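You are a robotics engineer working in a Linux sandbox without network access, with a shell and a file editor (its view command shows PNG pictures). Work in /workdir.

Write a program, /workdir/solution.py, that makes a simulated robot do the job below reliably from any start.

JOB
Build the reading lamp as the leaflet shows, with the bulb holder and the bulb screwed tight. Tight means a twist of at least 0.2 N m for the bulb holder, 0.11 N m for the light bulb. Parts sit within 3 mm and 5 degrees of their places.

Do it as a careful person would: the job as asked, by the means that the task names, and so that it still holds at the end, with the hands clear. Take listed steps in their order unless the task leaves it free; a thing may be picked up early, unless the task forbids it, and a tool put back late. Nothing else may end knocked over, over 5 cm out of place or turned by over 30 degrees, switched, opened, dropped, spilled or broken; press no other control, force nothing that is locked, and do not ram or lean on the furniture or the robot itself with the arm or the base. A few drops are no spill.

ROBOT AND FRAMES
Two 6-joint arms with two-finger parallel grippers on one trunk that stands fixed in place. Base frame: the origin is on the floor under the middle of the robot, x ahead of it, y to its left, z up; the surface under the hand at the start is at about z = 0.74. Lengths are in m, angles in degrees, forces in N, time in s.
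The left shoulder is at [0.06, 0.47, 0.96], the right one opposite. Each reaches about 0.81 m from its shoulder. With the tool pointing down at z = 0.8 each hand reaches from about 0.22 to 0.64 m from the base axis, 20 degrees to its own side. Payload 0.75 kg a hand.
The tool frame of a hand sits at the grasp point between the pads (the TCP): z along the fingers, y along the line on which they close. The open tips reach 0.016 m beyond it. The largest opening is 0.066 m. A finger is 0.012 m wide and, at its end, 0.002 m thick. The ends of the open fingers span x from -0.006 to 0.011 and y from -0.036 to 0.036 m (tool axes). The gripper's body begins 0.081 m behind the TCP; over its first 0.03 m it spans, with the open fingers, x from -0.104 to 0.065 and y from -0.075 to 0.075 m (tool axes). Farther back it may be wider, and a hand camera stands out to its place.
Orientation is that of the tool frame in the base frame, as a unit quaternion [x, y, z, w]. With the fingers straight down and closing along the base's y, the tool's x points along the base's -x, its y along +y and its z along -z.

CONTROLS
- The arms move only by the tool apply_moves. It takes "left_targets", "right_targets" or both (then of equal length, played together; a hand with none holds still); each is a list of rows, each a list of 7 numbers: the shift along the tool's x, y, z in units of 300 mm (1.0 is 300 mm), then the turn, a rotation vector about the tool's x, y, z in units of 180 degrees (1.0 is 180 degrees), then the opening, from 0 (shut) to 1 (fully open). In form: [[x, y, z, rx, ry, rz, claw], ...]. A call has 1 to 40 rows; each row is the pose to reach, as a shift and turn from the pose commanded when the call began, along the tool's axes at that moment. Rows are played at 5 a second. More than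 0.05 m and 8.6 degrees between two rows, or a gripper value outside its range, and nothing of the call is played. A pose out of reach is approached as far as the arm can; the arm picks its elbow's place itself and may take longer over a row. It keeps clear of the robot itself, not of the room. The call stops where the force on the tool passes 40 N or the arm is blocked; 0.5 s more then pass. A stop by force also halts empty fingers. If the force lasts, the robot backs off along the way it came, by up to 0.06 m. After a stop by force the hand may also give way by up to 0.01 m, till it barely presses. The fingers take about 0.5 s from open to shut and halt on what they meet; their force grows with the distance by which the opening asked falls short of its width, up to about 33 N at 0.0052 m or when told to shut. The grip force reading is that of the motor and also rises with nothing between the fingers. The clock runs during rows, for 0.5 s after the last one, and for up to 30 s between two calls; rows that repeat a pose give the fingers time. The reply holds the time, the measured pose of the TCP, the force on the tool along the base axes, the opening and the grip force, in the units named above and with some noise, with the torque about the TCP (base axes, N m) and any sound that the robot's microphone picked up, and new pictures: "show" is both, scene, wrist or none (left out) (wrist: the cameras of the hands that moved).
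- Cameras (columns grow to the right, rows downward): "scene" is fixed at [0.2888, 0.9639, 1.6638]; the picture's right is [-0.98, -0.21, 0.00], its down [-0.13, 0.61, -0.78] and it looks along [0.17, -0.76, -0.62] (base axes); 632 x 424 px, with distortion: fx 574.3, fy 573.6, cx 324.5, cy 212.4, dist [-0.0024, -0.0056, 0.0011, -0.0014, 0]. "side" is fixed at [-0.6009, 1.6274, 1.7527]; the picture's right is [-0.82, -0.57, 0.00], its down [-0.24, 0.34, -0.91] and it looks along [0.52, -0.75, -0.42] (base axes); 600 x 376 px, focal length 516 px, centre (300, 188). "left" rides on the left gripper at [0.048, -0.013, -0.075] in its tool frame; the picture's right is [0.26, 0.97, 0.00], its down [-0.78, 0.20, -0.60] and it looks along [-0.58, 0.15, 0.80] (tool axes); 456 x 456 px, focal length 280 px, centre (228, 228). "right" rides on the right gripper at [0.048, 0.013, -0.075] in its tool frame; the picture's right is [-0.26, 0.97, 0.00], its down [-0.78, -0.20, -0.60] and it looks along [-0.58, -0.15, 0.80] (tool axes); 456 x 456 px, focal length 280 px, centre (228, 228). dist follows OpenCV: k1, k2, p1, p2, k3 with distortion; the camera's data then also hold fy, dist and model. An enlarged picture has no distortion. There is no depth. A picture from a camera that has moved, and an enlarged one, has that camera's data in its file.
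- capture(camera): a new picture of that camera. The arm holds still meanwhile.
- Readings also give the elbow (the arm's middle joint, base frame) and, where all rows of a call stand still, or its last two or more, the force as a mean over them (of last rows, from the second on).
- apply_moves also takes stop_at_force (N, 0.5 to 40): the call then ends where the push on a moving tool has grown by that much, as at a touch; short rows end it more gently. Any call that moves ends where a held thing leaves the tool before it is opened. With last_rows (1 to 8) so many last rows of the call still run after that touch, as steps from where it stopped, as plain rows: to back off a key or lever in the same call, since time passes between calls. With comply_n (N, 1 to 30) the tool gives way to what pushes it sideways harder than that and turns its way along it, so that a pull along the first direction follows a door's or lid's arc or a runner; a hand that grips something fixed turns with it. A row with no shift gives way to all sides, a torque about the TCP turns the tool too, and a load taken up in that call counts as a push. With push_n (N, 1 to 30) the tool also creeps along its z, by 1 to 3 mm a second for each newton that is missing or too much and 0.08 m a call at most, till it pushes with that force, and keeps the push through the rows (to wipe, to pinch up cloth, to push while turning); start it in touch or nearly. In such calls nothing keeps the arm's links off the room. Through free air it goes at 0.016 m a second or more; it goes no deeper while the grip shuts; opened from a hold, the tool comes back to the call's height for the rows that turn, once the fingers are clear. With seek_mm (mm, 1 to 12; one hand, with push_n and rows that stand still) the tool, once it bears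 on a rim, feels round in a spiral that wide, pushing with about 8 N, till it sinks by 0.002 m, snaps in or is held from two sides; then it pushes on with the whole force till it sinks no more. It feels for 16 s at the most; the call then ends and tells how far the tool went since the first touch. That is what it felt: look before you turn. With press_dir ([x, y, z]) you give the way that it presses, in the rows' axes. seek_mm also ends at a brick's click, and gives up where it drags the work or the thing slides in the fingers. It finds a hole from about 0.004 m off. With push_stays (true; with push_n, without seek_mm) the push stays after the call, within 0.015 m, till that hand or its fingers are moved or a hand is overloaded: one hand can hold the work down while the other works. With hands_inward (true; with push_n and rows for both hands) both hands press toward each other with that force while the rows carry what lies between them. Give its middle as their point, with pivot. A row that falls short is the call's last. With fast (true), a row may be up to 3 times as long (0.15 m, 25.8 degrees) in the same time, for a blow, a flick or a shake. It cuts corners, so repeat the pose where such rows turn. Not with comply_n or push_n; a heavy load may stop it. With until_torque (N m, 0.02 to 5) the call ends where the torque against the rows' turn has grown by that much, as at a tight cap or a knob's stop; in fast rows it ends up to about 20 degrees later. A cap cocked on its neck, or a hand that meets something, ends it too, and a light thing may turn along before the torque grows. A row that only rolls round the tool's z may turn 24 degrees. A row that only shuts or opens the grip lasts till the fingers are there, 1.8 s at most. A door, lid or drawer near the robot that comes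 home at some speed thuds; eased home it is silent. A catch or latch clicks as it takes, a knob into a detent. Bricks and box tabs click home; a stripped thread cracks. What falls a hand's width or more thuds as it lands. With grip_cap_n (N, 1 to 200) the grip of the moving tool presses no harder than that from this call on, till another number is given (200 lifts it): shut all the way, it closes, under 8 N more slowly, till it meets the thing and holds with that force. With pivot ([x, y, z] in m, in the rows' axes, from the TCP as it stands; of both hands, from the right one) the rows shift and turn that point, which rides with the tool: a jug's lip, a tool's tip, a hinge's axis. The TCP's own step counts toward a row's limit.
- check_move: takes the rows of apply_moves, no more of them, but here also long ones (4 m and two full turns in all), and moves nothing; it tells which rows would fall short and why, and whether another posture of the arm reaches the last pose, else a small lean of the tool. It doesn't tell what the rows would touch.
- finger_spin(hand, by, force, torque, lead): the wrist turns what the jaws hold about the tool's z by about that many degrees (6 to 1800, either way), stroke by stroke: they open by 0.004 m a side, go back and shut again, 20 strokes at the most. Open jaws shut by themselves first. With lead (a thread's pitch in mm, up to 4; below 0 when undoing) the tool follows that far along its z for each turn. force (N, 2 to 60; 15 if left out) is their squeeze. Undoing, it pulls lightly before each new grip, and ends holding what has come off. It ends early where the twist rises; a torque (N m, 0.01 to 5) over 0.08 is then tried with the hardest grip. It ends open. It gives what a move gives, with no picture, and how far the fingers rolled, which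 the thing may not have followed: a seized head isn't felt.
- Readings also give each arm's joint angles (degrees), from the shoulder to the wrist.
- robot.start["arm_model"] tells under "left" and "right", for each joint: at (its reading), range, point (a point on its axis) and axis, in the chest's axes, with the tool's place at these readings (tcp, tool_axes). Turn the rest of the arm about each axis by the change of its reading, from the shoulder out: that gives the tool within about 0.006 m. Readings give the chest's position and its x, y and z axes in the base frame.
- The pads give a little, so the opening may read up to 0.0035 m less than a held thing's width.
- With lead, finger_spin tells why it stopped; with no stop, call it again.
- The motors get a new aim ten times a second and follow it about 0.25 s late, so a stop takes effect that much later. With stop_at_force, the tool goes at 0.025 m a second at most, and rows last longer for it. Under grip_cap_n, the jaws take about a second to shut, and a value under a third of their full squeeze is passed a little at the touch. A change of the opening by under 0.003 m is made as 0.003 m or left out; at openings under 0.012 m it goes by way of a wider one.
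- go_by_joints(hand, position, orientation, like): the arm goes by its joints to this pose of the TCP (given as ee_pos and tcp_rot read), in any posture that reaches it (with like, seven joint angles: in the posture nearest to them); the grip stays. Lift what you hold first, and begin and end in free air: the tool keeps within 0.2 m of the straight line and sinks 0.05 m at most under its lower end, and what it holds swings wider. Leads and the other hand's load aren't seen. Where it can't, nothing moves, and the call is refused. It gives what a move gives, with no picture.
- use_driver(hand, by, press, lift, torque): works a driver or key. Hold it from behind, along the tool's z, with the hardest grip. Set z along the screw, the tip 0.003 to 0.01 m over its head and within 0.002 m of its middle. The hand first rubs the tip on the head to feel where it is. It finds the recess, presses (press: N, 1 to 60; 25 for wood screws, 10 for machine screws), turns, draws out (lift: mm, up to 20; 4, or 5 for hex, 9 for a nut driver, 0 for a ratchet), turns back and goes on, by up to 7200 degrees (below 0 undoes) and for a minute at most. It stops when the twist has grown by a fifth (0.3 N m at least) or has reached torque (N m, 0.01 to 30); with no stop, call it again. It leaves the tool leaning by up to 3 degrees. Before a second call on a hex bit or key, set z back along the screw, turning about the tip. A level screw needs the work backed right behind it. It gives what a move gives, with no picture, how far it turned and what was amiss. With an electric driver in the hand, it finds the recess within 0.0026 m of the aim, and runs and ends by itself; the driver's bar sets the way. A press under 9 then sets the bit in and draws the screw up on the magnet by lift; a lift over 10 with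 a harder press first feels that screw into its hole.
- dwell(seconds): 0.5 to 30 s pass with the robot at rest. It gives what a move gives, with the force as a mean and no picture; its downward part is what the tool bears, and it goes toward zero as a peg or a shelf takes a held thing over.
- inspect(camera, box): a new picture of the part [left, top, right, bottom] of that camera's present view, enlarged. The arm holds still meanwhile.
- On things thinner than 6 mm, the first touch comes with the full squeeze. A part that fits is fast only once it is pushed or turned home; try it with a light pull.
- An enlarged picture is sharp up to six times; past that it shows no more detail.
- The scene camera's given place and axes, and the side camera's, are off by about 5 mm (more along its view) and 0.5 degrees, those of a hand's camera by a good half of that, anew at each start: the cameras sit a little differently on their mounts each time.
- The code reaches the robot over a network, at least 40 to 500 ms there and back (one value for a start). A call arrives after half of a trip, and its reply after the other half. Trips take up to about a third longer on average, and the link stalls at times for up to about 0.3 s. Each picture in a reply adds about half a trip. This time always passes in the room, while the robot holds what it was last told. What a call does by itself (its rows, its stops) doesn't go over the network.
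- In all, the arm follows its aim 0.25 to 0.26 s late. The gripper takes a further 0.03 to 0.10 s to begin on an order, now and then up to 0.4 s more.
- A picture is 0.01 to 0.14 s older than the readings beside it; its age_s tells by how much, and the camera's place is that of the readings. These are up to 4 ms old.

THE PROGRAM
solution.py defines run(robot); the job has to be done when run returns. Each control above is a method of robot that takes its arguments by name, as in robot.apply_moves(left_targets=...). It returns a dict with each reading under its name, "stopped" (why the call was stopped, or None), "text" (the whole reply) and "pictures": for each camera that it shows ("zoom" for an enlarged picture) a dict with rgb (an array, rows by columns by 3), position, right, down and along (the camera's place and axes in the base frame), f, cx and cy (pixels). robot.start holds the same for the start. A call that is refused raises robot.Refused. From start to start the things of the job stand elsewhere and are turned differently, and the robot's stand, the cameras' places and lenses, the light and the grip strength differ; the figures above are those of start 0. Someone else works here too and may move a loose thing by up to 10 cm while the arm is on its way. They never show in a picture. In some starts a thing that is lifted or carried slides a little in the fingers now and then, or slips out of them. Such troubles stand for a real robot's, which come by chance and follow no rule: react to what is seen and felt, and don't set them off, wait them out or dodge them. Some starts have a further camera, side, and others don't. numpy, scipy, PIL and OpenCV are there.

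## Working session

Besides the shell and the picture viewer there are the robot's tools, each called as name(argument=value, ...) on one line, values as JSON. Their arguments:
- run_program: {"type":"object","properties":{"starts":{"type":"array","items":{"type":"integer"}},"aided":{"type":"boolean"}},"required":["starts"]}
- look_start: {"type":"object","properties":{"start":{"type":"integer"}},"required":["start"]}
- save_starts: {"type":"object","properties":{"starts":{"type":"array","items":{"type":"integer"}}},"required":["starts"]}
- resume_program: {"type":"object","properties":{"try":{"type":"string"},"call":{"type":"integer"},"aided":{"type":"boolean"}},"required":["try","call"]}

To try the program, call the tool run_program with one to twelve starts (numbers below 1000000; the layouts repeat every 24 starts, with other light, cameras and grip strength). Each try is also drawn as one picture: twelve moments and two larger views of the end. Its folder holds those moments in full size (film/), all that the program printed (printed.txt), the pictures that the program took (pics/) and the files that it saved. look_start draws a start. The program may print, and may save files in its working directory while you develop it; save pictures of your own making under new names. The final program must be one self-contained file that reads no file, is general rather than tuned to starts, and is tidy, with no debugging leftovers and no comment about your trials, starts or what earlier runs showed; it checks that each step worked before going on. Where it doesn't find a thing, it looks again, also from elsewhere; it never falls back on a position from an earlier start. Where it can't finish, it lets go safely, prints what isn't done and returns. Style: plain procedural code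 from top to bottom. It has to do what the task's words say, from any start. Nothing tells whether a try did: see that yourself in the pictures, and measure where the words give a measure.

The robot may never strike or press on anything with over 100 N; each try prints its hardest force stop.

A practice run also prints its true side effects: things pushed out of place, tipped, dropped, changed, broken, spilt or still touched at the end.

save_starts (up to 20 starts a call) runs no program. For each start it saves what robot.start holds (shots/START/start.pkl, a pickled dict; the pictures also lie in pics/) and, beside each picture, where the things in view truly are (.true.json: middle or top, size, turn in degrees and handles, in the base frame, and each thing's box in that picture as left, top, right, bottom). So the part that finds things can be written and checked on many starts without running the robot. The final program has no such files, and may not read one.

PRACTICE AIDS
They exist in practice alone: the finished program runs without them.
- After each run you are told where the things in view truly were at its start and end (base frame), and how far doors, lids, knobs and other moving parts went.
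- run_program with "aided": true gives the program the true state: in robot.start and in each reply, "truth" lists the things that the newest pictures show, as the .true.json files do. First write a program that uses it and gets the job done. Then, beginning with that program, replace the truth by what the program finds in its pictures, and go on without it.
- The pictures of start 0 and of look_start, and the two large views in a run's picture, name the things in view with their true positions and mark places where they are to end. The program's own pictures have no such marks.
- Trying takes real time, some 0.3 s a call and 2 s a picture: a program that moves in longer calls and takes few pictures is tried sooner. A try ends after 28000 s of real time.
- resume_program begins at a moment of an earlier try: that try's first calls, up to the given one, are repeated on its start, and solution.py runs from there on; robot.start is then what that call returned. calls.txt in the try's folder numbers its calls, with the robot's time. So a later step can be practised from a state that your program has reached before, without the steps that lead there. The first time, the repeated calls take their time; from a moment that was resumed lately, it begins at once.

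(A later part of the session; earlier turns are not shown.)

```bash
cd /workdir; wc -l src/*.py dev/*.py; cat src/00_head.py src/10_kin.py src/20_motion.py
```

```text
    55 src/00_head.py
    78 src/10_kin.py
   132 src/20_motion.py
   223 src/30_vision.py
   149 src/35_search.py
    93 src/40_calib.py
   107 src/50_survey.py
   114 src/60_handling.py
   113 src/70_build.py
    19 dev/an2.py
    15 dev/an3.py
    72 dev/an4.py
    22 dev/an5.py
    16 dev/an6.py
    24 dev/e1.py
    25 dev/e2.py
    30 dev/e3.py
    24 dev/e4.py
    28 dev/e5.py
    11 dev/e6.py
    20 dev/e7.py
    24 dev/e8.py
    26 dev/e9.py
    25 dev/hooks.py
    28 dev/kin.py
    18 dev/ld.py
    52 dev/lib0.py
    32 dev/mot.py
    16 dev/t1.py
    34 dev/t10.py
    15 dev/t11.py
    40 dev/t12.py
    33 dev/t13.py
     9 dev/t14.py
    14 dev/t2.py
    17 dev/t3.py
    25 dev/t4.py
    13 dev/t5.py
    14 dev/t6.py
    29 dev/t7.py
    12 dev/t8.py
    54 dev/t9.py
     9 dev/tab.py
    24 dev/vz.py
  1933 total
"""Build the reading lamp of the leaflet.

The arms first calibrate themselves by looking at the parts from several postures. The right hand then
slides the foot to where both hands reach it from above. Part by part, a hand finds the part, picks it
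up, measures how it lies in the fingers, and sets it on the lamp; holder and bulb are screwed tight.
"""
import math
from collections import Counter

import cv2
import numpy as np
from scipy.linalg import block_diag
from scipy.spatial import ConvexHull
from scipy.spatial.transform import Rotation

MM = 0.001
UP = np.array([0.0, 0.0, 1.0])
TABLE = 0.74
TRAY = TABLE + 6 * MM
HANDS = ("left", "right")
FULL_OPEN = 0.066
KINDS = {"left": ["collar", "ball", "ring", "drum", "ring", "cone"], "right": ["dish", "holder", "bulb", "sleeve", "shade"]}

# Half sections (radius, height in mm) of the round parts, anticlockwise from the underside.
BORE = 5.5
SECTION = {
    "rod": [(0, 30), (5, 30), (5, 155), (4, 156), (4, 166), (3, 167), (0, 167)],
    "collar": [(BORE, 0), (26, 0), (26, 8), (21, 10), (14, 11.5), (BORE, 12)],
    "ball": [(BORE, 0)] + [(22 * math.cos(a), 18 + 22 * math.sin(a)) for a in np.linspace(-0.958, 0.958, 9)] + [(BORE, 36)],
    "ring": [(BORE, 0), (16, 0), (17, 1), (17, 9), (16, 10), (BORE, 10)],
    "drum": [(BORE, 0), (20.5, 0), (22, 1.5), (22, 22.5), (20.5, 24), (BORE, 24)],
    "cone": [(BORE, 0), (21, 0), (21, 11), (12, 28), (BORE, 28)],
    "dish": [(BORE, 0), (29.5, 0), (29.5, 14), (26.5, 14), (26.5, 4), (BORE, 4)],
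    "holder": [(0, 0), (12.6, 0), (13, 33), (12, 34), (8.3, 34), (7.3, 33), (7.3, 14), (0, 14)],
    "bulb": [(0, 0), (6.8, 0), (6.8, 14), (9, 14), (12.2, 25), (15.4, 34), (16, 41), (15, 48), (11, 55), (5.4, 58.8), (0, 59)],
    "sleeve": [(22, 0), (25, 0), (25, 96), (22, 96)],
    "shade": [(0, 0), (66, 0), (63, 7.4), (57, 14), (43, 24.5), (24, 29), (5, 30.6), (5, 39), (10, 40), (10, 54), (7, 57), (0, 57)],
    "slab": [(0, 0), (60, 0), (60, 30), (0, 30)],  # square, not round
}

# A finger in the tool's axes (x, y behind the pad's tip, z in mm): its corners, and the edges that its camera sees.
FINGER = [(-1.3, 0, 16.4), (8.4, 0, 16.4), (-1.3, 1.9, 16.4), (8.4, 1.9, 16.4),
          (-26.4, 6.9, -53.6), (22.4, 6.9, -53.6), (-26.4, 33, -53.6), (22.4, 33, -53.6)]
FINGER_EDGES = [(0, 4, 0.03, 0.5), (0, 1, 0.15, 0.85), (3, 7, 0.03, 0.3)]  # corners, and the stretch between them

# Materials, and their colours as ranges of log(red/green), log(green/blue) and log(green), less those of the table.
MATERIAL = {"collar": "brass", "ring": "brass", "dish": "brass", "ball": "cherry", "cone": "cherry", "drum": "pale",
            "rod": "steel", "slab": "pale", "sleeve": "pale", "bulb": "pale", "holder": "black", "shade": "green"}
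COLOUR = {"brass": [[(-0.1, 0.35), (0.35, 1.6), (-1.8, 1)], [(-0.2, 0.2), (-0.2, 1), (0.58, 2)]],
          "cherry": [[(0.2, 0.7), (-0.1, 0.5), (-2.6, -0.6)]], "pale": [[(-0.05, 0.06), (-0.1, 0.1), (-1.2, 0.5)]],
          "steel": [[(-0.15, 0.02), (-0.25, 0.02), (-1.6, 0.5)]], "black": [[(-0.2, 0.05), (-0.3, 0.05), (-4, -1.4)]],
          "green": [[(-1, -0.3), (-0.05, 0.45), (-2.2, -0.3)]]}
WORK_AREA = np.array([[0.17, -0.66], [0.8, 0.5]])

state = {}


# ---------------------------------------------------------------- kinematics

def unit(v):
    return np.asarray(v, float) / np.linalg.norm(v)


def turned(rotvec):
    return cv2.Rodrigues(np.asarray(rotvec, float))[0]


def turn_of(R):
    return Rotation.from_matrix(R).as_rotvec()


def attitude(azimuth, tilt, roll=0.0):
    """Tool axes with the fingers leaning from straight down toward an azimuth (degrees)."""
    return Rotation.from_euler("ZYZ", [azimuth, 180 - tilt, roll], degrees=True).as_matrix()


def load_arm(start, hand):
    model, real = start["arm_model"][hand], [0, 1, 3, 4, 5, 6]
    chest = np.array(start["chest position"])
    tcp = np.array(model["tcp"]) + chest
    axes = Rotation.from_matrix(np.array(model["tool_axes"]).T).as_matrix()
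    camera = start["pictures"][hand]
    return {
        "real": real, "at": np.radians(model["at"])[real], "range": np.radians(model["range"])[real],
        "axis": [unit(model["axis"][j]) for j in real], "point": np.array(model["point"])[real] + chest,
        "tcp": tcp, "axes": axes,
        "camera_at": axes.T @ (camera["position"] - tcp), "camera_axes": axes.T @ camera_axes(camera),
        "lens": (camera["rgb"].shape[0], camera["f"]), "tint": np.zeros(3, np.float32),
        "errors": np.zeros(12), "mount": (np.zeros(6), np.eye(6) * 1e5), "opening": 1.0, "command": None,
    }


def camera_axes(picture):
    return Rotation.from_matrix(np.array([picture["right"], picture["down"], picture["along"]]).T).as_matrix()


def chain(hand, q):
    """Tool position and axes, joint axes and joint points at the joint angles q."""
    arm = state[hand]
    R, shift, axes, points = np.eye(3), np.zeros(3), [], []
    for axis, point, angle in zip(arm["axis"], arm["point"], q - arm["at"]):
        axes.append(R @ axis)
        points.append(R @ point + shift)
        R = R @ turned(axis * angle)
        shift = points[-1] - R @ point
    return R @ arm["tcp"] + shift, R @ arm["axes"], np.array(axes), np.array(points)


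def solve_joints(hand, p, R, q):
    """Joint angles near q that put the tool at p, R."""
    q = np.array(q, float)
    for _ in range(80):
        at, axes_now, axes, points = chain(hand, q)
        miss = np.r_[p - at, turn_of(R @ axes_now.T)]
        if np.abs(miss).max() < 1e-6:
            break
        J = np.vstack([np.cross(axes, at - points).T, axes.T])
        step = np.linalg.solve(J.T @ J + 1e-6 * np.eye(6), J.T @ miss)
        q += step * min(1.0, 0.3 / np.abs(step).max())
    return q


def true_tool(hand, q, errors=None):
    """Where the tool really is when the joints read q."""
    errors = state[hand]["errors"] if errors is None else errors
    return chain(hand, q + errors[:6])[:2]


def true_camera(hand, q, errors=None):
    arm = state[hand]
    errors = arm["errors"] if errors is None else errors
    p, R = true_tool(hand, q, errors)
    return p + R @ (arm["camera_at"] + errors[6:9]), R @ turned(errors[9:12]) @ arm["camera_axes"]


# ---------------------------------------------------------------- moving

class Trouble(Exception):
    """A step that cannot be finished."""


# Half width of each joint's friction band; the shoulder's grows with its load.
FRICTION = np.radians([0.17, 1.2, 0.42, 0.15, 0.22, 0.2])


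def call(name, **arguments):
    reply = getattr(state["robot"], name)(**arguments)
    state["reading"].update({key: value for key, value in reply.items() if key != "pictures"})
    return reply


def joints(hand):
    """The joint angles as read, refined by the finer reading of the tool's pose."""
    reading = state["reading"]
    coarse = np.radians(reading[hand + "_joint angles"])[state[hand]["real"]]
    R = Rotation.from_quat(reading[hand + "_tcp_rot"]).as_matrix()
    return solve_joints(hand, np.array(reading[hand + "_ee_pos"]), R, coarse)


def tool(hand):
    return true_tool(hand, joints(hand))


def opening(hand):
    return state["reading"][hand + "_gripper_width"]


def bearing(hand, p):
    """The azimuth of p as seen from the hand's shoulder."""
    away = np.asarray(p) - state[hand]["point"][1]
    return math.degrees(math.atan2(away[1], away[0]))


def posture(hand, p, R):
    """Joint readings that put the tool at p, R with the elbow up, or None if that is out of easy reach."""
    arm = state[hand]
    wrist = p - 0.2 * R[:, 2]
    if np.linalg.norm(wrist - arm["point"][1]) > 0.594:
        return None
    for pitch in (70, -30):
        q = np.radians([bearing(hand, wrist) * arm["axis"][0][2], 20, 85, 0, pitch, 0])
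        _, R0, axes, _ = chain(hand, q)
        q[5] = turn_of(R @ R0.T) @ axes[5]
        q = solve_joints(hand, p, R, q) - arm["errors"][:6]
        q = (q + np.pi) % (2 * np.pi) - np.pi
        inside = (q > arm["range"][:, 0] + 0.07).all() and (q < arm["range"][:, 1] - 0.07).all()
        if inside and abs(q[3]) < np.radians(100) and np.linalg.norm(true_tool(hand, q)[0] - p) < MM:
            return q
    return None


def sag_and_friction(hand, q):
    """What to add to the command against gravity, and against friction in the way of motion."""
    p, R, axes, points = chain(hand, q)
    weights = [((points[1] + points[2]) / 2, 7.8), ((points[2] + points[4]) / 2, 7.8), (p - 0.13 * R[:, 2], 8.8)]
    shoulder, elbow = (sum(np.cross(at - points[j], -weight * UP) @ axes[j] for at, weight in weights[j - 1:]) for j in (1, 2))
    return -np.radians([0, 0.19 * shoulder, 0.09 * elbow, 0, 0, 0]), FRICTION * [1, 0.45 + 0.07 * abs(shoulder), 1, 1, 1, 1]


def play(hand, commands, **options):
    """Send joint commands as rows, and keep track of the commanded pose."""
    arm = state[hand]
    for first in range(0, len(commands), 36):
        p0, R0 = arm["command"]
        poses = [chain(hand, q)[:2] for q in commands[first:first + 36]]
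        rows = [np.r_[R0.T @ (p - p0) / 0.3, turn_of(R0.T @ R) / np.pi, arm["opening"]].tolist() for p, R in poses]
        reply = call("apply_moves", **{hand + "_targets": rows}, **options)
        arm["command"] = poses[-1]
        if reply["stopped"]:
            guess_command(hand)
            return False
    return True


def guess_command(hand):
    """After the robot has moved a hand by its own rules, take the command to be where the hand rests."""
    q = joints(hand)
    state[hand]["command"] = chain(hand, q + sag_and_friction(hand, q)[0])[:2]


def jump(hand, p, R):
    """Go through free air by the joints; this also makes the commanded pose known exactly."""
    q = posture(hand, np.asarray(p, float), R)
    if q is None:
        raise Trouble(f"the {hand} hand cannot reach {np.round(p, 3)}")
    at, axes = chain(hand, q + sag_and_friction(hand, q)[0])[:2]
    reply = call("go_by_joints", hand=hand, position=at.tolist(), orientation=Rotation.from_matrix(axes).as_quat().tolist(),
                 like=np.insert(np.degrees(q), 2, 0).tolist())
    state[hand]["command"] = at, axes
    if reply["stopped"]:
        guess_command(hand)
        raise Trouble(f"the {hand} arm was stopped: {reply['stopped']}")


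def glide(hand, p, R=None, step=0.012, **options):
    """Go along a straight line, leading each moving joint by its friction and easing off at the end."""
    errors = state[hand]["errors"][:6]
    path = [joints(hand)]
    p0, R0 = true_tool(hand, path[0])
    turn = np.zeros(3) if R is None else turn_of(R @ R0.T)
    count = math.ceil(1.57 * max(np.linalg.norm(p - p0) / step, np.degrees(np.linalg.norm(turn)) / 4.5)) + 1
    for share in 0.5 - 0.5 * np.cos(np.pi * np.arange(1, count + 1) / count):
        path.append(solve_joints(hand, p0 + (p - p0) * share, turned(turn * share) @ R0, path[-1] + errors) - errors)
    commands = []
    for i in range(1, count + 1):
        sag, friction = sag_and_friction(hand, path[i])
        way = np.clip((path[min(count, i + 2)] - path[max(0, i - 3)]) / np.radians(0.06), -1, 1)
        commands.append(path[i] + sag + friction * way)
    return play(hand, commands + commands[-1:] * 2 + [path[-1] + sag], **options)


def settle(hand, p, R, across=0.5 * MM, along=1.2 * MM, tries=6):
    """Glide to p, R until the hand is there within the given distances, sideways and in height."""
    for _ in range(tries):
        glide(hand, p, R)
        miss = tool(hand)[0] - p
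        if math.hypot(miss[0], miss[1]) < across and abs(miss[2]) < along:
            return True
    return False


def set_opening(hand, width, **options):
    arm = state[hand]
    arm["opening"] = float(np.clip(width / FULL_OPEN, 0, 1))
    call("apply_moves", **{hand + "_targets": [[0, 0, 0, 0, 0, 0, arm["opening"]]] * 3}, **options)
```

```bash
cd /workdir; cat src/30_vision.py src/35_search.py
```

```text
# ---------------------------------------------------------------- outlines in pictures

def make_view(hand, picture, reading):
    """A hand camera's picture together with the joint angles and the opening at which it was taken."""
    arm = state[hand]
    R = camera_axes(picture) @ arm["camera_axes"].T
    guess = np.radians(reading[hand + "_joint angles"])[arm["real"]]
    view = {"hand": hand, "q": solve_joints(hand, picture["position"] - R @ arm["camera_at"], R, guess),
            "opening": reading[hand + "_gripper_width"], "f": picture["f"],
            "centre": np.array([picture["cx"], picture["cy"]]) - 0.5,
            "image": cv2.GaussianBlur(np.asarray(picture["rgb"], np.float32), (0, 0), 0.8)}
    return placed_view(view)


def placed_view(view):
    view["eye"], view["axes"] = true_camera(view["hand"], view["q"])
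    view["tool"] = true_tool(view["hand"], view["q"])
    view["fingers"] = [ConvexHull(finger_corners(side, view["opening"], 1.2 * MM)).equations for side in (1, -1)]
    return view


def project(view, points):
    local = (points - view["eye"]) @ view["axes"]
    return view["centre"] + view["f"] * local[..., :2] / np.maximum(local[..., 2:], 1e-3)


def sample(image, pixels):
    flat = pixels.reshape(-1, pixels.shape[-2], 2).astype(np.float32)
    values = cv2.remap(image, flat[..., 0], flat[..., 1], cv2.INTER_LINEAR, borderMode=cv2.BORDER_REPLICATE)
    return values.reshape(pixels.shape[:-1] + image.shape[2:])


def in_frame(view, pixels, margin=3):
    rows, columns = view["image"].shape[:2]
    return (pixels > margin).all(-1) & (pixels < [columns - 1 - margin, rows - 1 - margin]).all(-1)


def thing(kind, p, R=None):
    """A part with the middle of its underside at p."""
    return {"kind": kind, "p": np.array(p, float), "R": np.eye(3) if R is None else R}


def without(parts, part):
    return [other for other in parts if other is not part]


def section(kind):
    return np.array(SECTION[kind], float) * MM


def radius(kind):
    return section(kind)[:, 0].max()


def height(kind):
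    return section(kind)[:, 1].max()


def round_outline(kind, eye, spacing):
    """Points and tangents (in the part's axes) of the silhouette and the sharp rims seen from the eye."""
    corners = section(kind)
    sides = np.roll(corners, -1, 0) - corners
    normals = np.c_[sides[:, 1], -sides[:, 0]] / np.linalg.norm(sides, axis=1)[:, None]
    away, bearing = math.hypot(eye[0], eye[1]) + 1e-9, math.atan2(eye[1], eye[0])
    points, tangents = [], []
    for i, (r, z) in enumerate(corners):
        before, after = normals[i - 1], normals[i]
        if r > 0:
            angle = np.linspace(0, 2 * np.pi, max(16, int(2 * np.pi * r / spacing)), endpoint=False)
            faces = [n[0] * (away * np.cos(angle) - r) + n[1] * (eye[2] - z) > 0 for n in (before, after)]
            convex = before[0] * after[1] - before[1] * after[0] > 0
            seen = ((faces[0] != faces[1]) & convex) | (faces[0] & faces[1] & (before @ after < 0.75))
            c, s = np.cos(angle[seen] + bearing), np.sin(angle[seen] + bearing)
            points.append(np.c_[r * c, r * s, np.full(len(c), z)])
            tangents.append(np.c_[-s, c, 0 * c])
        grazing = (r * after[0] - after[1] * (eye[2] - z)) / (after[0] * away) if after[0] > 0.05 else 2
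        if abs(grazing) < 1:
            count = int(np.linalg.norm(sides[i]) / spacing + 0.7)
            line = corners[i] + (np.arange(count)[:, None] + 0.5) / max(count, 1) * sides[i]
            for angle in (bearing + math.acos(grazing), bearing - math.acos(grazing)):
                c, s = math.cos(angle), math.sin(angle)
                points.append(np.c_[line[:, 0] * c, line[:, 0] * s, line[:, 1]])
                tangents.append(np.tile(unit([sides[i][0] * c, sides[i][0] * s, sides[i][1]]), (count, 1)))
    return np.vstack(points), np.vstack(tangents)


def slab_outline(eye, spacing):
    half, top = radius("slab"), height("slab")
    run = np.arange(-half + spacing, half - spacing / 2, spacing)[:, None]
    points, tangents = [], []
    for out in np.array([[1, 0, 0], [0, 1, 0], [-1, 0, 0], [0, -1, 0]], float):
        along = np.cross(UP, out)
        for z in (top, 0) if eye @ out > half else (top,):
            points.append(out * half + UP * z + run * along)
            tangents.append(np.tile(along, (len(run), 1)))
    return np.vstack(points), np.vstack(tangents)


def hidden_by_part(part, points, eye):
    """Which of the points the part hides from the eye."""
    kind = part["kind"]
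    if kind not in state["solids"]:
        solid = np.zeros((900, 460), np.uint8)
        cv2.fillPoly(solid, [np.round(section(kind) / MM * 5 * 16).astype(np.int32) + [0, 16 * 5]], 1, shift=4)
        state["solids"][kind] = cv2.erode(solid, np.ones((3, 3), np.uint8)) > 0
    start = (points - part["p"]) @ part["R"]
    ray = (eye - points) @ part["R"]
    ray /= np.linalg.norm(ray, axis=1)[:, None]
    wide = section(kind)[:, 0].max()
    flat = np.maximum((ray[:, :2] ** 2).sum(1), 1e-6)
    nearest = -(start[:, :2] * ray[:, :2]).sum(1) / flat
    half = wide / np.sqrt(flat)
    near, far = np.maximum(nearest - half, 0.8 * MM), np.clip(nearest + half, 0.8 * MM, 0.4)
    close = np.linalg.norm(start[:, :2] + nearest[:, None] * ray[:, :2], axis=1) < wide
    steps = near[close, None] + np.maximum(far - near, 0)[close, None] * np.linspace(0, 1, 60)
    local = start[close, None] + steps[..., None] * ray[close, None]
    row = np.clip(local[..., 2] / MM * 5 + 5.5, 0, 899).astype(int)
    column = np.clip(np.hypot(local[..., 0], local[..., 1]) / MM * 5 + 0.5, 0, 459).astype(int)
    close[close] = state["solids"][kind][row, column].any(1)
    return close


def finger_corners(side, opening, grow=0.0):
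    corners = np.array(FINGER, float) * MM
    corners += grow * np.sign(corners - corners[:4].mean(0) + [0, 0, 1 * MM])
    return (corners + [0, opening / 2, 0]) * [1, side, 1]


def hidden_by_fingers(view, points):
    hidden = np.zeros(len(points), bool)
    p, R = view["tool"]
    eye, local = (view["eye"] - p) @ R, (points - p) @ R
    for planes in view["fingers"]:
        a = planes[:, :3] @ eye + planes[:, 3]
        b = local @ planes[:, :3].T + planes[:, 3]
        cross = a / np.where(np.abs(a - b) < 1e-12, 1e-12, a - b)
        hidden |= np.where(b < a, cross, 0).max(1) < np.where(b > a, cross, 1).min(1)
    return hidden


def outline(parts, view, others=(), spacing=None):
    """The visible outline of the parts: points in the base frame, their pixels and the normals there."""
    points, tangents = [], []
    for part in parts:
        eye = (view["eye"] - part["p"]) @ part["R"]
        gap = spacing or max(0.6 * MM, radius(part["kind"]) / 25, 2 * np.linalg.norm(eye) / view["f"])
        local, along = slab_outline(eye, gap) if part["kind"] == "slab" else round_outline(part["kind"], eye, gap)
        points.append(part["p"] + local @ part["R"].T)
        tangents.append(along @ part["R"].T)
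    points, tangents = np.vstack(points), np.vstack(tangents)
    for part in list(parts) + list(others):
        keep = ~hidden_by_part(part, points, view["eye"])
        points, tangents = points[keep], tangents[keep]
    pixels = project(view, points)
    along = project(view, points + 1e-4 * tangents) - pixels
    normals = along[:, ::-1] * [1, -1] / (np.linalg.norm(along, axis=1)[:, None] + 1e-12)
    visible = in_frame(view, pixels) & ~hidden_by_fingers(view, points)
    return points, pixels, normals, visible


def find_edges(view, pixels, normals, reach):
    """For each outline point, how far along its normal the best edge lies, and how clear it is (0 to 1)."""
    step = max(0.5, reach / 16)
    offsets = np.arange(-round(reach / step) - 2, round(reach / step) + 3) * step
    line = pixels[:, None] + offsets[None, :, None] * normals[:, None]
    across = normals[:, None, ::-1] * [1, -1]
    colours = sum(sample(view["image"], line + k * across) for k in (-1.2, 0, 1.2)) / 3
    slope = (colours[:, 2:] - colours[:, :-2]) / (2 * step) / (colours.mean(1, keepdims=True) + 25)
    strength = np.linalg.norm(slope, axis=2)
    middle, offsets = strength[:, 1:-1], offsets[2:-2]
    peak = (middle >= strength[:, :-2]) & (middle > strength[:, 2:])
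    clear = middle ** 2 / (middle ** 2 + 0.04 ** 2)
    best = (peak * clear * middle ** 0.25 * np.exp(-(offsets / reach) ** 2)).argmax(1)
    rows = np.arange(len(pixels))
    a, b, c = (strength[rows, best + k] for k in (0, 1, 2))
    fine = np.clip((a - c) / np.minimum(2 * (a - 2 * b + c), -1e-9), -0.5, 0.5)
    return offsets[best] + fine * step, clear[rows, best] * peak[rows, best]


def moved(part, pivot, shift, rotvec):
    R = turned(rotvec)
    return thing(part["kind"], pivot + shift + R @ (part["p"] - pivot), R @ part["R"])


def middle_of(part):
    return part["p"] + part["R"][:, 2] * (section(part["kind"])[0, 1] + height(part["kind"])) / 2


def fit_outline(parts, views, spread, reaches, others=()):
    """Shift and turn the parts as one body till their outline lies on the edges in the views.

    spread: how far the body may be off (3 shifts, 3 turns); reaches: how far edges are sought (m), pass
    by pass. Gives the moved parts and the share of the outline that found an edge.
    """
    pivot, total, share = middle_of(parts[0]), np.zeros(6), 0.0
    for reach in reaches:
        J, miss, clear, scale = [], [], [], []
        for view in views:
            points, pixels, normals, visible = outline(parts, view, others)
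            if visible.sum() < 8:
                continue
            points, pixels, normals = points[visible], pixels[visible], normals[visible]
            per_m = view["f"] / np.median((points - view["eye"]) @ view["axes"][:, 2])
            span = max(reach * per_m, 1.5)
            offset, weight = find_edges(view, pixels, normals, span)
            pull = np.stack([((project(view, points + 1e-5 * e) - pixels) * normals).sum(1) for e in np.eye(3)], 1) / 1e-5
            J.append(np.c_[pull, np.cross(points - pivot, pull)])
            miss.append(offset)
            clear.append(weight)
            scale.append(np.full(len(offset), max(span / 4, 0.5)))
        if not J:
            return parts, 0.0
        J, miss, clear, scale = np.vstack(J), np.concatenate(miss), np.concatenate(clear), np.concatenate(scale)
        step = np.zeros(6)
        for soft in (4, 2, 1, 1, 1):
            w = clear / (1 + ((miss - J @ step) / (soft * scale)) ** 2) ** 2 / (2 * scale) ** 2
            step = np.linalg.solve((J.T * w) @ J + np.diag(1 / np.square(spread)), (J.T * w) @ miss - total / np.square(spread))
        share = float(np.mean(clear * (np.abs(miss - J @ step) < 1.6 * scale)))
        parts = [moved(part, pivot, step[:3], step[3:]) for part in parts]
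        pivot, total = pivot + step[:3], total + step
    return parts, share


# ---------------------------------------------------------------- taking pictures and searching them

def look(hand):
    reply = call("capture", camera=hand)
    return make_view(hand, reply["pictures"][hand], state["reading"])


def look_closely(hand, points):
    """An enlarged picture that takes in the points."""
    size, f = state[hand]["lens"]
    eye, axes = true_camera(hand, joints(hand))
    pixels = project({"eye": eye, "axes": axes, "f": f, "centre": np.full(2, size / 2)}, np.asarray(points))
    low, high = np.clip(pixels.min(0), 0, size), np.clip(pixels.max(0), 0, size)
    half = np.clip((high - low).max() / 2 + 4, size / 10, size / 2)
    middle = np.clip((low + high) / 2, half, size - half)
    reply = call("inspect", camera=hand, box=[int(round(x)) for x in np.r_[middle - half, middle + half]])
    return make_view(hand, reply["pictures"]["zoom"], state["reading"])


def around(part, margin):
    """Points on a cylinder that encloses the part with a margin."""
    r, angle = radius(part["kind"]) + margin, np.linspace(0, 2 * np.pi, 12, endpoint=False)
    local = [[r * math.cos(a), r * math.sin(a), z] for a in angle for z in (-margin / 2, height(part["kind"]) + margin / 2)]
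    return part["p"] + np.array(local) @ part["R"].T


def edge_field(view, shrink):
    """Strength and doubled direction of the edges, and the colours, in the picture shrunk by a factor."""
    cache = view.setdefault("fields", {})
    if shrink not in cache:
        image = cv2.GaussianBlur(view["image"], (0, 0), 0.5 * shrink)
        level = cv2.GaussianBlur(image, (0, 0), 2 * shrink) + 25
        gx, gy = (cv2.Sobel(image, cv2.CV_32F, *way) * (shrink / 8) / level for way in ((1, 0), (0, 1)))
        power = (gx * gx + gy * gy).sum(2) + 0.05 ** 2
        field = np.dstack([(gx * gx - gy * gy).sum(2) / power, 2 * (gx * gy).sum(2) / power])
        cache[shrink] = cv2.GaussianBlur(field, (0, 0), 0.6 * shrink)
    return cache[shrink]


def hues(image):
    r, g, b = np.moveaxis(np.log(image + 3), -1, 0)
    return np.stack([r - g, g - b, g], -1)


def measure_tint(views):
    """The colour of the table in these pictures: the median of their brighter pixels."""
    pixels = hues(np.concatenate([view["image"][::8, ::8].reshape(-1, 3) for view in views]))
    return np.median(pixels[pixels[:, 2] > np.percentile(pixels[:, 2], 60)], 0)


def colour_field(view, kind):
    """How well each pixel's colour suits the part's material (0 to 1)."""
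    cache = view.setdefault("fields", {})
    material = MATERIAL[kind]
    if material not in cache:
        values = hues(view["image"]) - state[view["hand"]]["tint"]
        boxes = np.array(COLOUR[material], np.float32)
        beyond = [np.maximum(np.maximum(box[:, 0] - values, values - box[:, 1]), 0) for box in boxes]
        cache[material] = np.max([1 / (1 + ((gap / np.float32([0.04, 0.07, 0.12])) ** 2).sum(2)) for gap in beyond], 0)
    return cache[material]


def match(view, part, shifts, others=()):
    """How well the part, moved by each of the shifts, matches the picture's edges and colours, and how much of it shows."""
    kind = part["kind"]
    depth = (middle_of(part) - view["eye"]) @ view["axes"][:, 2]
    if depth < 0.04 or not in_frame(view, project(view, middle_of(part)), -30):
        return np.zeros(len(shifts)), 0.0
    spacing = max(radius(kind) / 7, 2 * MM)
    points, pixels, normals, visible = outline([part], view, others, spacing)
    shown = visible.sum() / len(outline([part], view, (), spacing)[0] if others else points)
    if shown < 0.4:
        return np.zeros(len(shifts)), 0.0
    rim = ConvexHull(pixels).vertices
    low, high = points[rim].min(0), points[rim].max(0)
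    middle = (low + high) / 2 if kind != "rod" else points[rim] * UP + part["p"] * (1 - UP)
    inside = np.vstack([(middle + (points[rim] - middle) * share)[visible[rim]] for share in (0.45, 0.8)])
    outside = (middle + (points[rim] - middle) * 1.3)[visible[rim]]
    if len(outside) < 3:
        return np.zeros(len(shifts)), 0.0
    field = edge_field(view, max(1, round(min(radius(kind), 30 * MM) * view["f"] / depth / 13)))
    doubled = np.c_[normals[:, 0] ** 2 - normals[:, 1] ** 2, 2 * normals[:, 0] * normals[:, 1]][visible]
    pixels = project(view, points[visible] + shifts[:, None])
    score = np.maximum(((sample(field, pixels) * doubled).sum(2) * in_frame(view, pixels)).mean(1), 0)
    score *= 0.15 + 0.85 * sample(colour_field(view, kind), project(view, inside + shifts[:, None])).mean(1)
    if MATERIAL[kind] in ("brass", "cherry", "green"):
        score *= 1 - 0.8 * sample(colour_field(view, kind), project(view, outside + shifts[:, None])).mean(1)
    return score, shown


def best_match(views, body, half, others=()):
    """The best place for a body of parts within a square of this half width, and its mean score in the views."""
    pitch = min(max(radius(body[0]["kind"]) / 12, 1.8 * MM), 3 * MM)
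    line = np.linspace(-half, half, 2 * math.ceil(half / pitch) + 1)
    shifts = np.stack(np.meshgrid(line, line, [0.0]), -1).reshape(-1, 3)
    matches = [match(view, part, shifts, without([*body, *others], part)) for view in views for part in body]
    scores = sum(score * shown for score, shown in matches) / max(sum(shown for _, shown in matches), 0.3 + 0.4 * len(matches))
    return float(scores.max()), [thing(part["kind"], part["p"] + shifts[scores.argmax()], part["R"]) for part in body]


def tiles_around(centre, within):
    """Middles and half width of squares that cover the work area within a distance of the centre."""
    tile = 0.05
    count = math.ceil(within / tile - 0.5)
    steps = [np.array([dx, dy, 0]) * tile for dx in range(-count, count + 1) for dy in range(-count, count + 1)]
    places = [centre + step for step in steps if np.linalg.norm(step) < within + tile * 0.71]
    return [p for p in places if (WORK_AREA[0] < p[:2]).all() and (p[:2] < WORK_AREA[1]).all()], min(tile / 2, within)


def search(views, kind, centre, within, others=(), count=1):
    """The best places for an upright part within a distance of the centre: a list of (score, part)."""
    places, half = tiles_around(centre, within)
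    best = []
    for score, (part,) in sorted((best_match(views, [thing(kind, p)], half, others) for p in places), key=lambda entry: -entry[0]):
        if len(best) < count and score > 0 and not any(overlap(part, other) for _, other in best):
            best.append((score, part))
    return best


def search_foot(views, centre, within):
    """The score, place and turn of the best match for the foot's slab and rod."""
    places, half = tiles_around(centre, within)
    matches = (best_match(views, [thing(kind, p, turned(UP * yaw)) for kind in ("rod", "slab")], half)
               for p in places for yaw in np.radians(np.arange(0, 90, 7.5)))
    score, (rod, _) = max(matches, key=lambda entry: entry[0])
    return score, rod


def overlap(part, other):
    return np.linalg.norm((part["p"] - other["p"])[:2]) < 0.75 * (radius(part["kind"]) + radius(other["kind"]))


def resting(kind):
    """The height of a part's underside as it is laid out."""
    return TABLE if kind in ("rod", "slab") else TRAY + 4 * MM if kind == "bulb" else TRAY


def identify(views, kinds, centre, within, known=()):
    """Find the parts of these kinds, the clearest first, and no two in one place."""
    candidates = [entry for kind in sorted(set(kinds)) for entry in search(views, kind, np.r_[centre[:2], resting(kind)], within, count=4)]
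    parts = []
    for score, part in sorted(candidates, key=lambda entry: -entry[0]):
        wanted = [other["kind"] for other in parts].count(part["kind"]) < kinds.count(part["kind"])
        if score > 0.3 and wanted and not any(overlap(part, other) for other in [*parts, *known]):
            part["score"] = score
            parts.append(part)
    return parts
```

```bash
cd /workdir; cat src/40_calib.py src/50_survey.py
```

```text
# ---------------------------------------------------------------- calibration

def measure_mount(hand, views):
    """The camera's mounting error as told by the open fingers' edges, and its information matrix."""
    arm = state[hand]
    grey = np.median([view["image"].mean(2, keepdims=True) for view in views], 0)
    view = {"f": views[0]["f"], "centre": views[0]["centre"], "image": 60 * np.log(grey + 8)}
    points, ahead = [], []
    for side in (1, -1):
        corners = finger_corners(side, views[0]["opening"])
        for a, b, first, last in FINGER_EDGES:
            for line, lead in ((points, 0), (ahead, 0.01)):
                line.extend(corners[a] + (corners[b] - corners[a]) * (np.linspace(first, last, 16)[:, None] + lead))

    def pixels_at(mount, line):
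        placed = {**view, "eye": arm["camera_at"] + mount[:3], "axes": turned(mount[3:]) @ arm["camera_axes"]}
        return project(placed, np.array(line))

    mount, spread = np.zeros(6), np.array([3 * MM, 3 * MM, 4 * MM, 0.005, 0.005, 0.005])
    for reach in (24, 16, 10, 6, 3, 2, 2):
        pixels = pixels_at(mount, points)
        normals = (pixels_at(mount, ahead) - pixels)[:, ::-1] * [1, -1]
        normals /= np.linalg.norm(normals, axis=1)[:, None]
        miss, clear = find_edges(view, pixels, normals, reach)
        J = np.stack([((pixels_at(mount + 1e-6 * e, points) - pixels) * normals).sum(1) / 1e-6 for e in np.eye(6)], 1)
        w = (clear > 0.02) / (1 + (2 * miss / reach) ** 2) / max(reach / 2, 2) ** 2
        information = (J.T * w) @ J + np.diag(spread ** -2)
        mount += np.linalg.solve(information, (J.T * w) @ miss - mount / spread ** 2)
    return mount, information


def adjust():
    """Find the joint offsets, the cameras' mounts and the parts' places that best explain all sightings."""
    sightings, noise = state["sightings"], 0.0015
    views = {id(view): view for view, _, _ in sightings}
    parts = list({id(part): part for _, part, _ in sightings}.values())
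    index = {id(part): i for i, part in enumerate(parts)}
    middles = np.array([middle_of(part) for part in parts])

    def misses(x):
        errors = dict(zip(HANDS, x[:24].reshape(2, 12)))
        cameras = {key: true_camera(view["hand"], view["q"], errors[view["hand"]]) for key, view in views.items()}
        places = middles + x[24:].reshape(-1, 3)
        local = np.array([(places[index[id(part)]] - cameras[id(view)][0]) @ cameras[id(view)][1] for view, part, _ in sightings])
        return (local[:, :2] / local[:, 2:] - [ray for _, _, ray in sightings]) / noise

    x = np.r_[state["left"]["errors"], state["right"]["errors"], np.zeros(middles.size)]
    expected = np.r_[np.zeros(6), state["left"]["mount"][0], np.zeros(6), state["right"]["mount"][0], np.zeros(middles.size)]
    offsets = np.diag(np.radians([2, 0.7, 0.7, 3, 2, 3]) ** -2)
    prior = block_diag(offsets, state["left"]["mount"][1], offsets, state["right"]["mount"][1],
                       *[np.diag(np.array([0.1, 0.1, 0.5 * MM]) ** -2)] * len(parts))
    for soft in (30, 10, 4, 2, 1.5, 1.5):
        now = misses(x)
        J = np.stack([(misses(x + 1e-6 * e) - now).ravel() / 1e-6 for e in np.eye(len(x))], 1)
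        w = np.repeat(1 / (1 + (now ** 2).sum(1) / soft ** 2), 2)
        x = x - np.linalg.solve((J.T * w) @ J + prior, (J.T * w) @ now.ravel() + prior @ (x - expected))
    for hand, errors in zip(HANDS, x[:24].reshape(2, 12)):
        state[hand]["errors"] = errors
    for part, shift in zip(parts, x[24:].reshape(-1, 3)):
        part["p"][:2] += shift[:2]
    for view in views.values():
        placed_view(view)
    return np.linalg.norm(misses(x), axis=1) * noise


def sight(view, parts, others, reaches):
    """The direction in which the view shows the middle of the first of these parts, which are about there, or None."""
    points, _, _, visible = outline(parts, view, others)
    if len(points) < 20 or visible.mean() < 0.75:
        return None
    fitted, share = fit_outline(parts, [view], [0.01, 0.01, 0.01, 1e-5, 1e-5, 0.03], reaches, others)
    local = (middle_of(fitted[0]) - view["eye"]) @ view["axes"]
    return local[:2] / local[2] if share > 0.3 else None


def calibrate(hand, views, parts):
    """Calibrate an arm from views of the parts, and correct the parts' places."""
    arm, earlier = state[hand], [entry for entry in state["sightings"] if entry[0]["hand"] != hand]
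    arm["mount"] = measure_mount(hand, views)
    arm["errors"][6:] = arm["mount"][0]
    rough = [(view, part, sight(view, [found], [], (4 * MM, 2 * MM))) for view in map(placed_view, views) for part in parts
             for score, found in search([view], part["kind"], part["p"], 0.06) if score > 0.25]
    state["sightings"] = earlier + [entry for entry in rough if entry[2] is not None]
    adjust()
    for reaches in ((4 * MM, 2 * MM, MM), (2 * MM, MM)):
        fine = [(view, part, sight(view, [part], without(parts, part), reaches)) for view in map(placed_view, views) for part in parts]
        state["sightings"] = earlier + [entry for entry in fine if entry[2] is not None]
        misses = adjust()[len(earlier):]
    if len(misses) < 12 or np.median(misses) > 0.004:
        raise Trouble(f"the {hand} arm's pictures do not agree with each other")
    state['dbg'] = misses


# ---------------------------------------------------------------- finding things

# Where a hand looks from: swing and tilt of the tool, its roll (degrees) and the camera's distance.
VANTAGES = [(0, 0, 0, 0.36), (0, 0, 75, 0.28), (50, 30, 100, 0.27), (0, 35, 160, 0.27), (0, 25, 0, 0.3),
            (-50, 30, -100, 0.27), (0, 0, -75, 0.28), (0, 0, 0, 0.26)]
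FOOT_VANTAGES = [(0, 35, 120, 0.33), (0, 25, 0, 0.33), (-25, 35, -100, 0.33), (25, 45, 60, 0.36)]


def side_of(hand):
    return 1 if hand == "left" else -1


def park(hand):
    p = np.array([0.3, 0.38 * side_of(hand), 1.08])
    jump(hand, p, attitude(bearing(hand, p), 10))


def aim(hand, target, vantage):
    """Point the hand's camera at the target from a vantage; False where the arm cannot."""
    arm, (swing, tilt, roll, distance) = state[hand], vantage
    R = attitude(bearing(hand, target) + swing, tilt, roll)
    p = target - R @ (distance * arm["camera_axes"] @ unit([0, -0.32, 1]) + arm["camera_at"])
    if posture(hand, p, R) is None or p[2] < 0.91 or clearance(p, R, FULL_OPEN, state["loose"] + lamp()) < 0.03:
        return False
    jump(hand, p, R)
    return True


def loose_parts(hand):
    return [part for part in state["loose"] if part["kind"] in KINDS[hand]]


def middle_of_side(hand):
    """Where the hand's parts lie, or the middle of its half of the work area if none is known."""
    places = [part["p"] for part in loose_parts(hand)] or [[0.53, 0.3 * side_of(hand), TABLE]]
    return np.r_[np.mean(places, 0)[:2], TABLE + 0.03]


def survey(hand):
    """Find the parts on the hand's side, and calibrate the arm on them."""
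    views = []
    for vantage in VANTAGES:
        if aim(hand, middle_of_side(hand), vantage):
            views.append(look(hand))
            state[hand]["tint"] = measure_tint(views)
            missing = list((Counter(KINDS[hand]) - Counter(part["kind"] for part in state["loose"])).elements())
            state["loose"] += identify(views[-1:], missing, middle_of_side(hand), 0.3, state["loose"])
    calibrate(hand, views, loose_parts(hand))


def find(hand, part):
    """Look over the hand's loose parts again, from one place after another, till this part has been seen."""
    for centre in (middle_of_side(hand), np.r_[part["p"][:2], TABLE + 0.03]):
        for vantage in VANTAGES:
            if not aim(hand, centre, vantage):
                continue
            view, seen, missing = look(hand), [], []
            for each in loose_parts(hand):
                score, (found,) = best_match([view], [each], 4 * MM, without(state["loose"], each))
                (seen if score > 0.3 else missing).append(each)
            for found in identify([view], [each["kind"] for each in missing], centre, 0.27, seen + lamp()[:1]):
                each = min((each for each in missing if each["kind"] == found["kind"]), key=lambda each: np.linalg.norm(each["p"] - found["p"]))
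                each.update(found)
                seen, missing = seen + [each], without(missing, each)
            if any(each is part for each in seen):
                return
    raise Trouble(f"the {part['kind']} cannot be found")


def lamp():
    """The parts of the lamp as it stands now."""
    foot = state["foot"]
    return [thing(kind, foot["p"] + foot["R"][:, 2] * seat, foot["R"]) for kind, seat in state["built"]] if foot else []


def refit_lamp(views, others=(), reaches=(5, 3, 2, 1, 0.6)):
    """Correct the lamp's place by the views; gives the share of its outline that they show there."""
    foot = state["foot"]
    state["foot"] = thing("rod", np.r_[foot["p"][:2], TABLE], turned(UP * turn_of(foot["R"])[2]))
    parts, share = fit_outline(lamp(), views, [8 * MM, 8 * MM, 2 * MM, 0.004, 0.004, 0.05], np.array(reaches) * MM, others)
    state["foot"] = parts[0]
    return share


def find_foot(hand, centre, within):
    """Find the foot and measure it from two sides; gives the views."""
    views = []
    for vantage in FOOT_VANTAGES:
        if not aim(hand, np.r_[centre[:2], TABLE + 0.07], vantage):
            continue
        view = look(hand)
        if not views:
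            score, foot = search_foot([view], np.r_[centre[:2], TABLE], within)
            if score < 0.42:
                within = 0.15
                continue
            state["foot"], centre = foot, foot["p"]
        views.append(view)
        if refit_lamp(views[-1:], reaches=(12, 8, 5, 3, 2)) < 0.45 or refit_lamp(views) < 0.45:
            views, within = [], 0.15
        if len(views) == 2:
            return views
    if not views:
        raise Trouble("the foot cannot be found")
    return views
```

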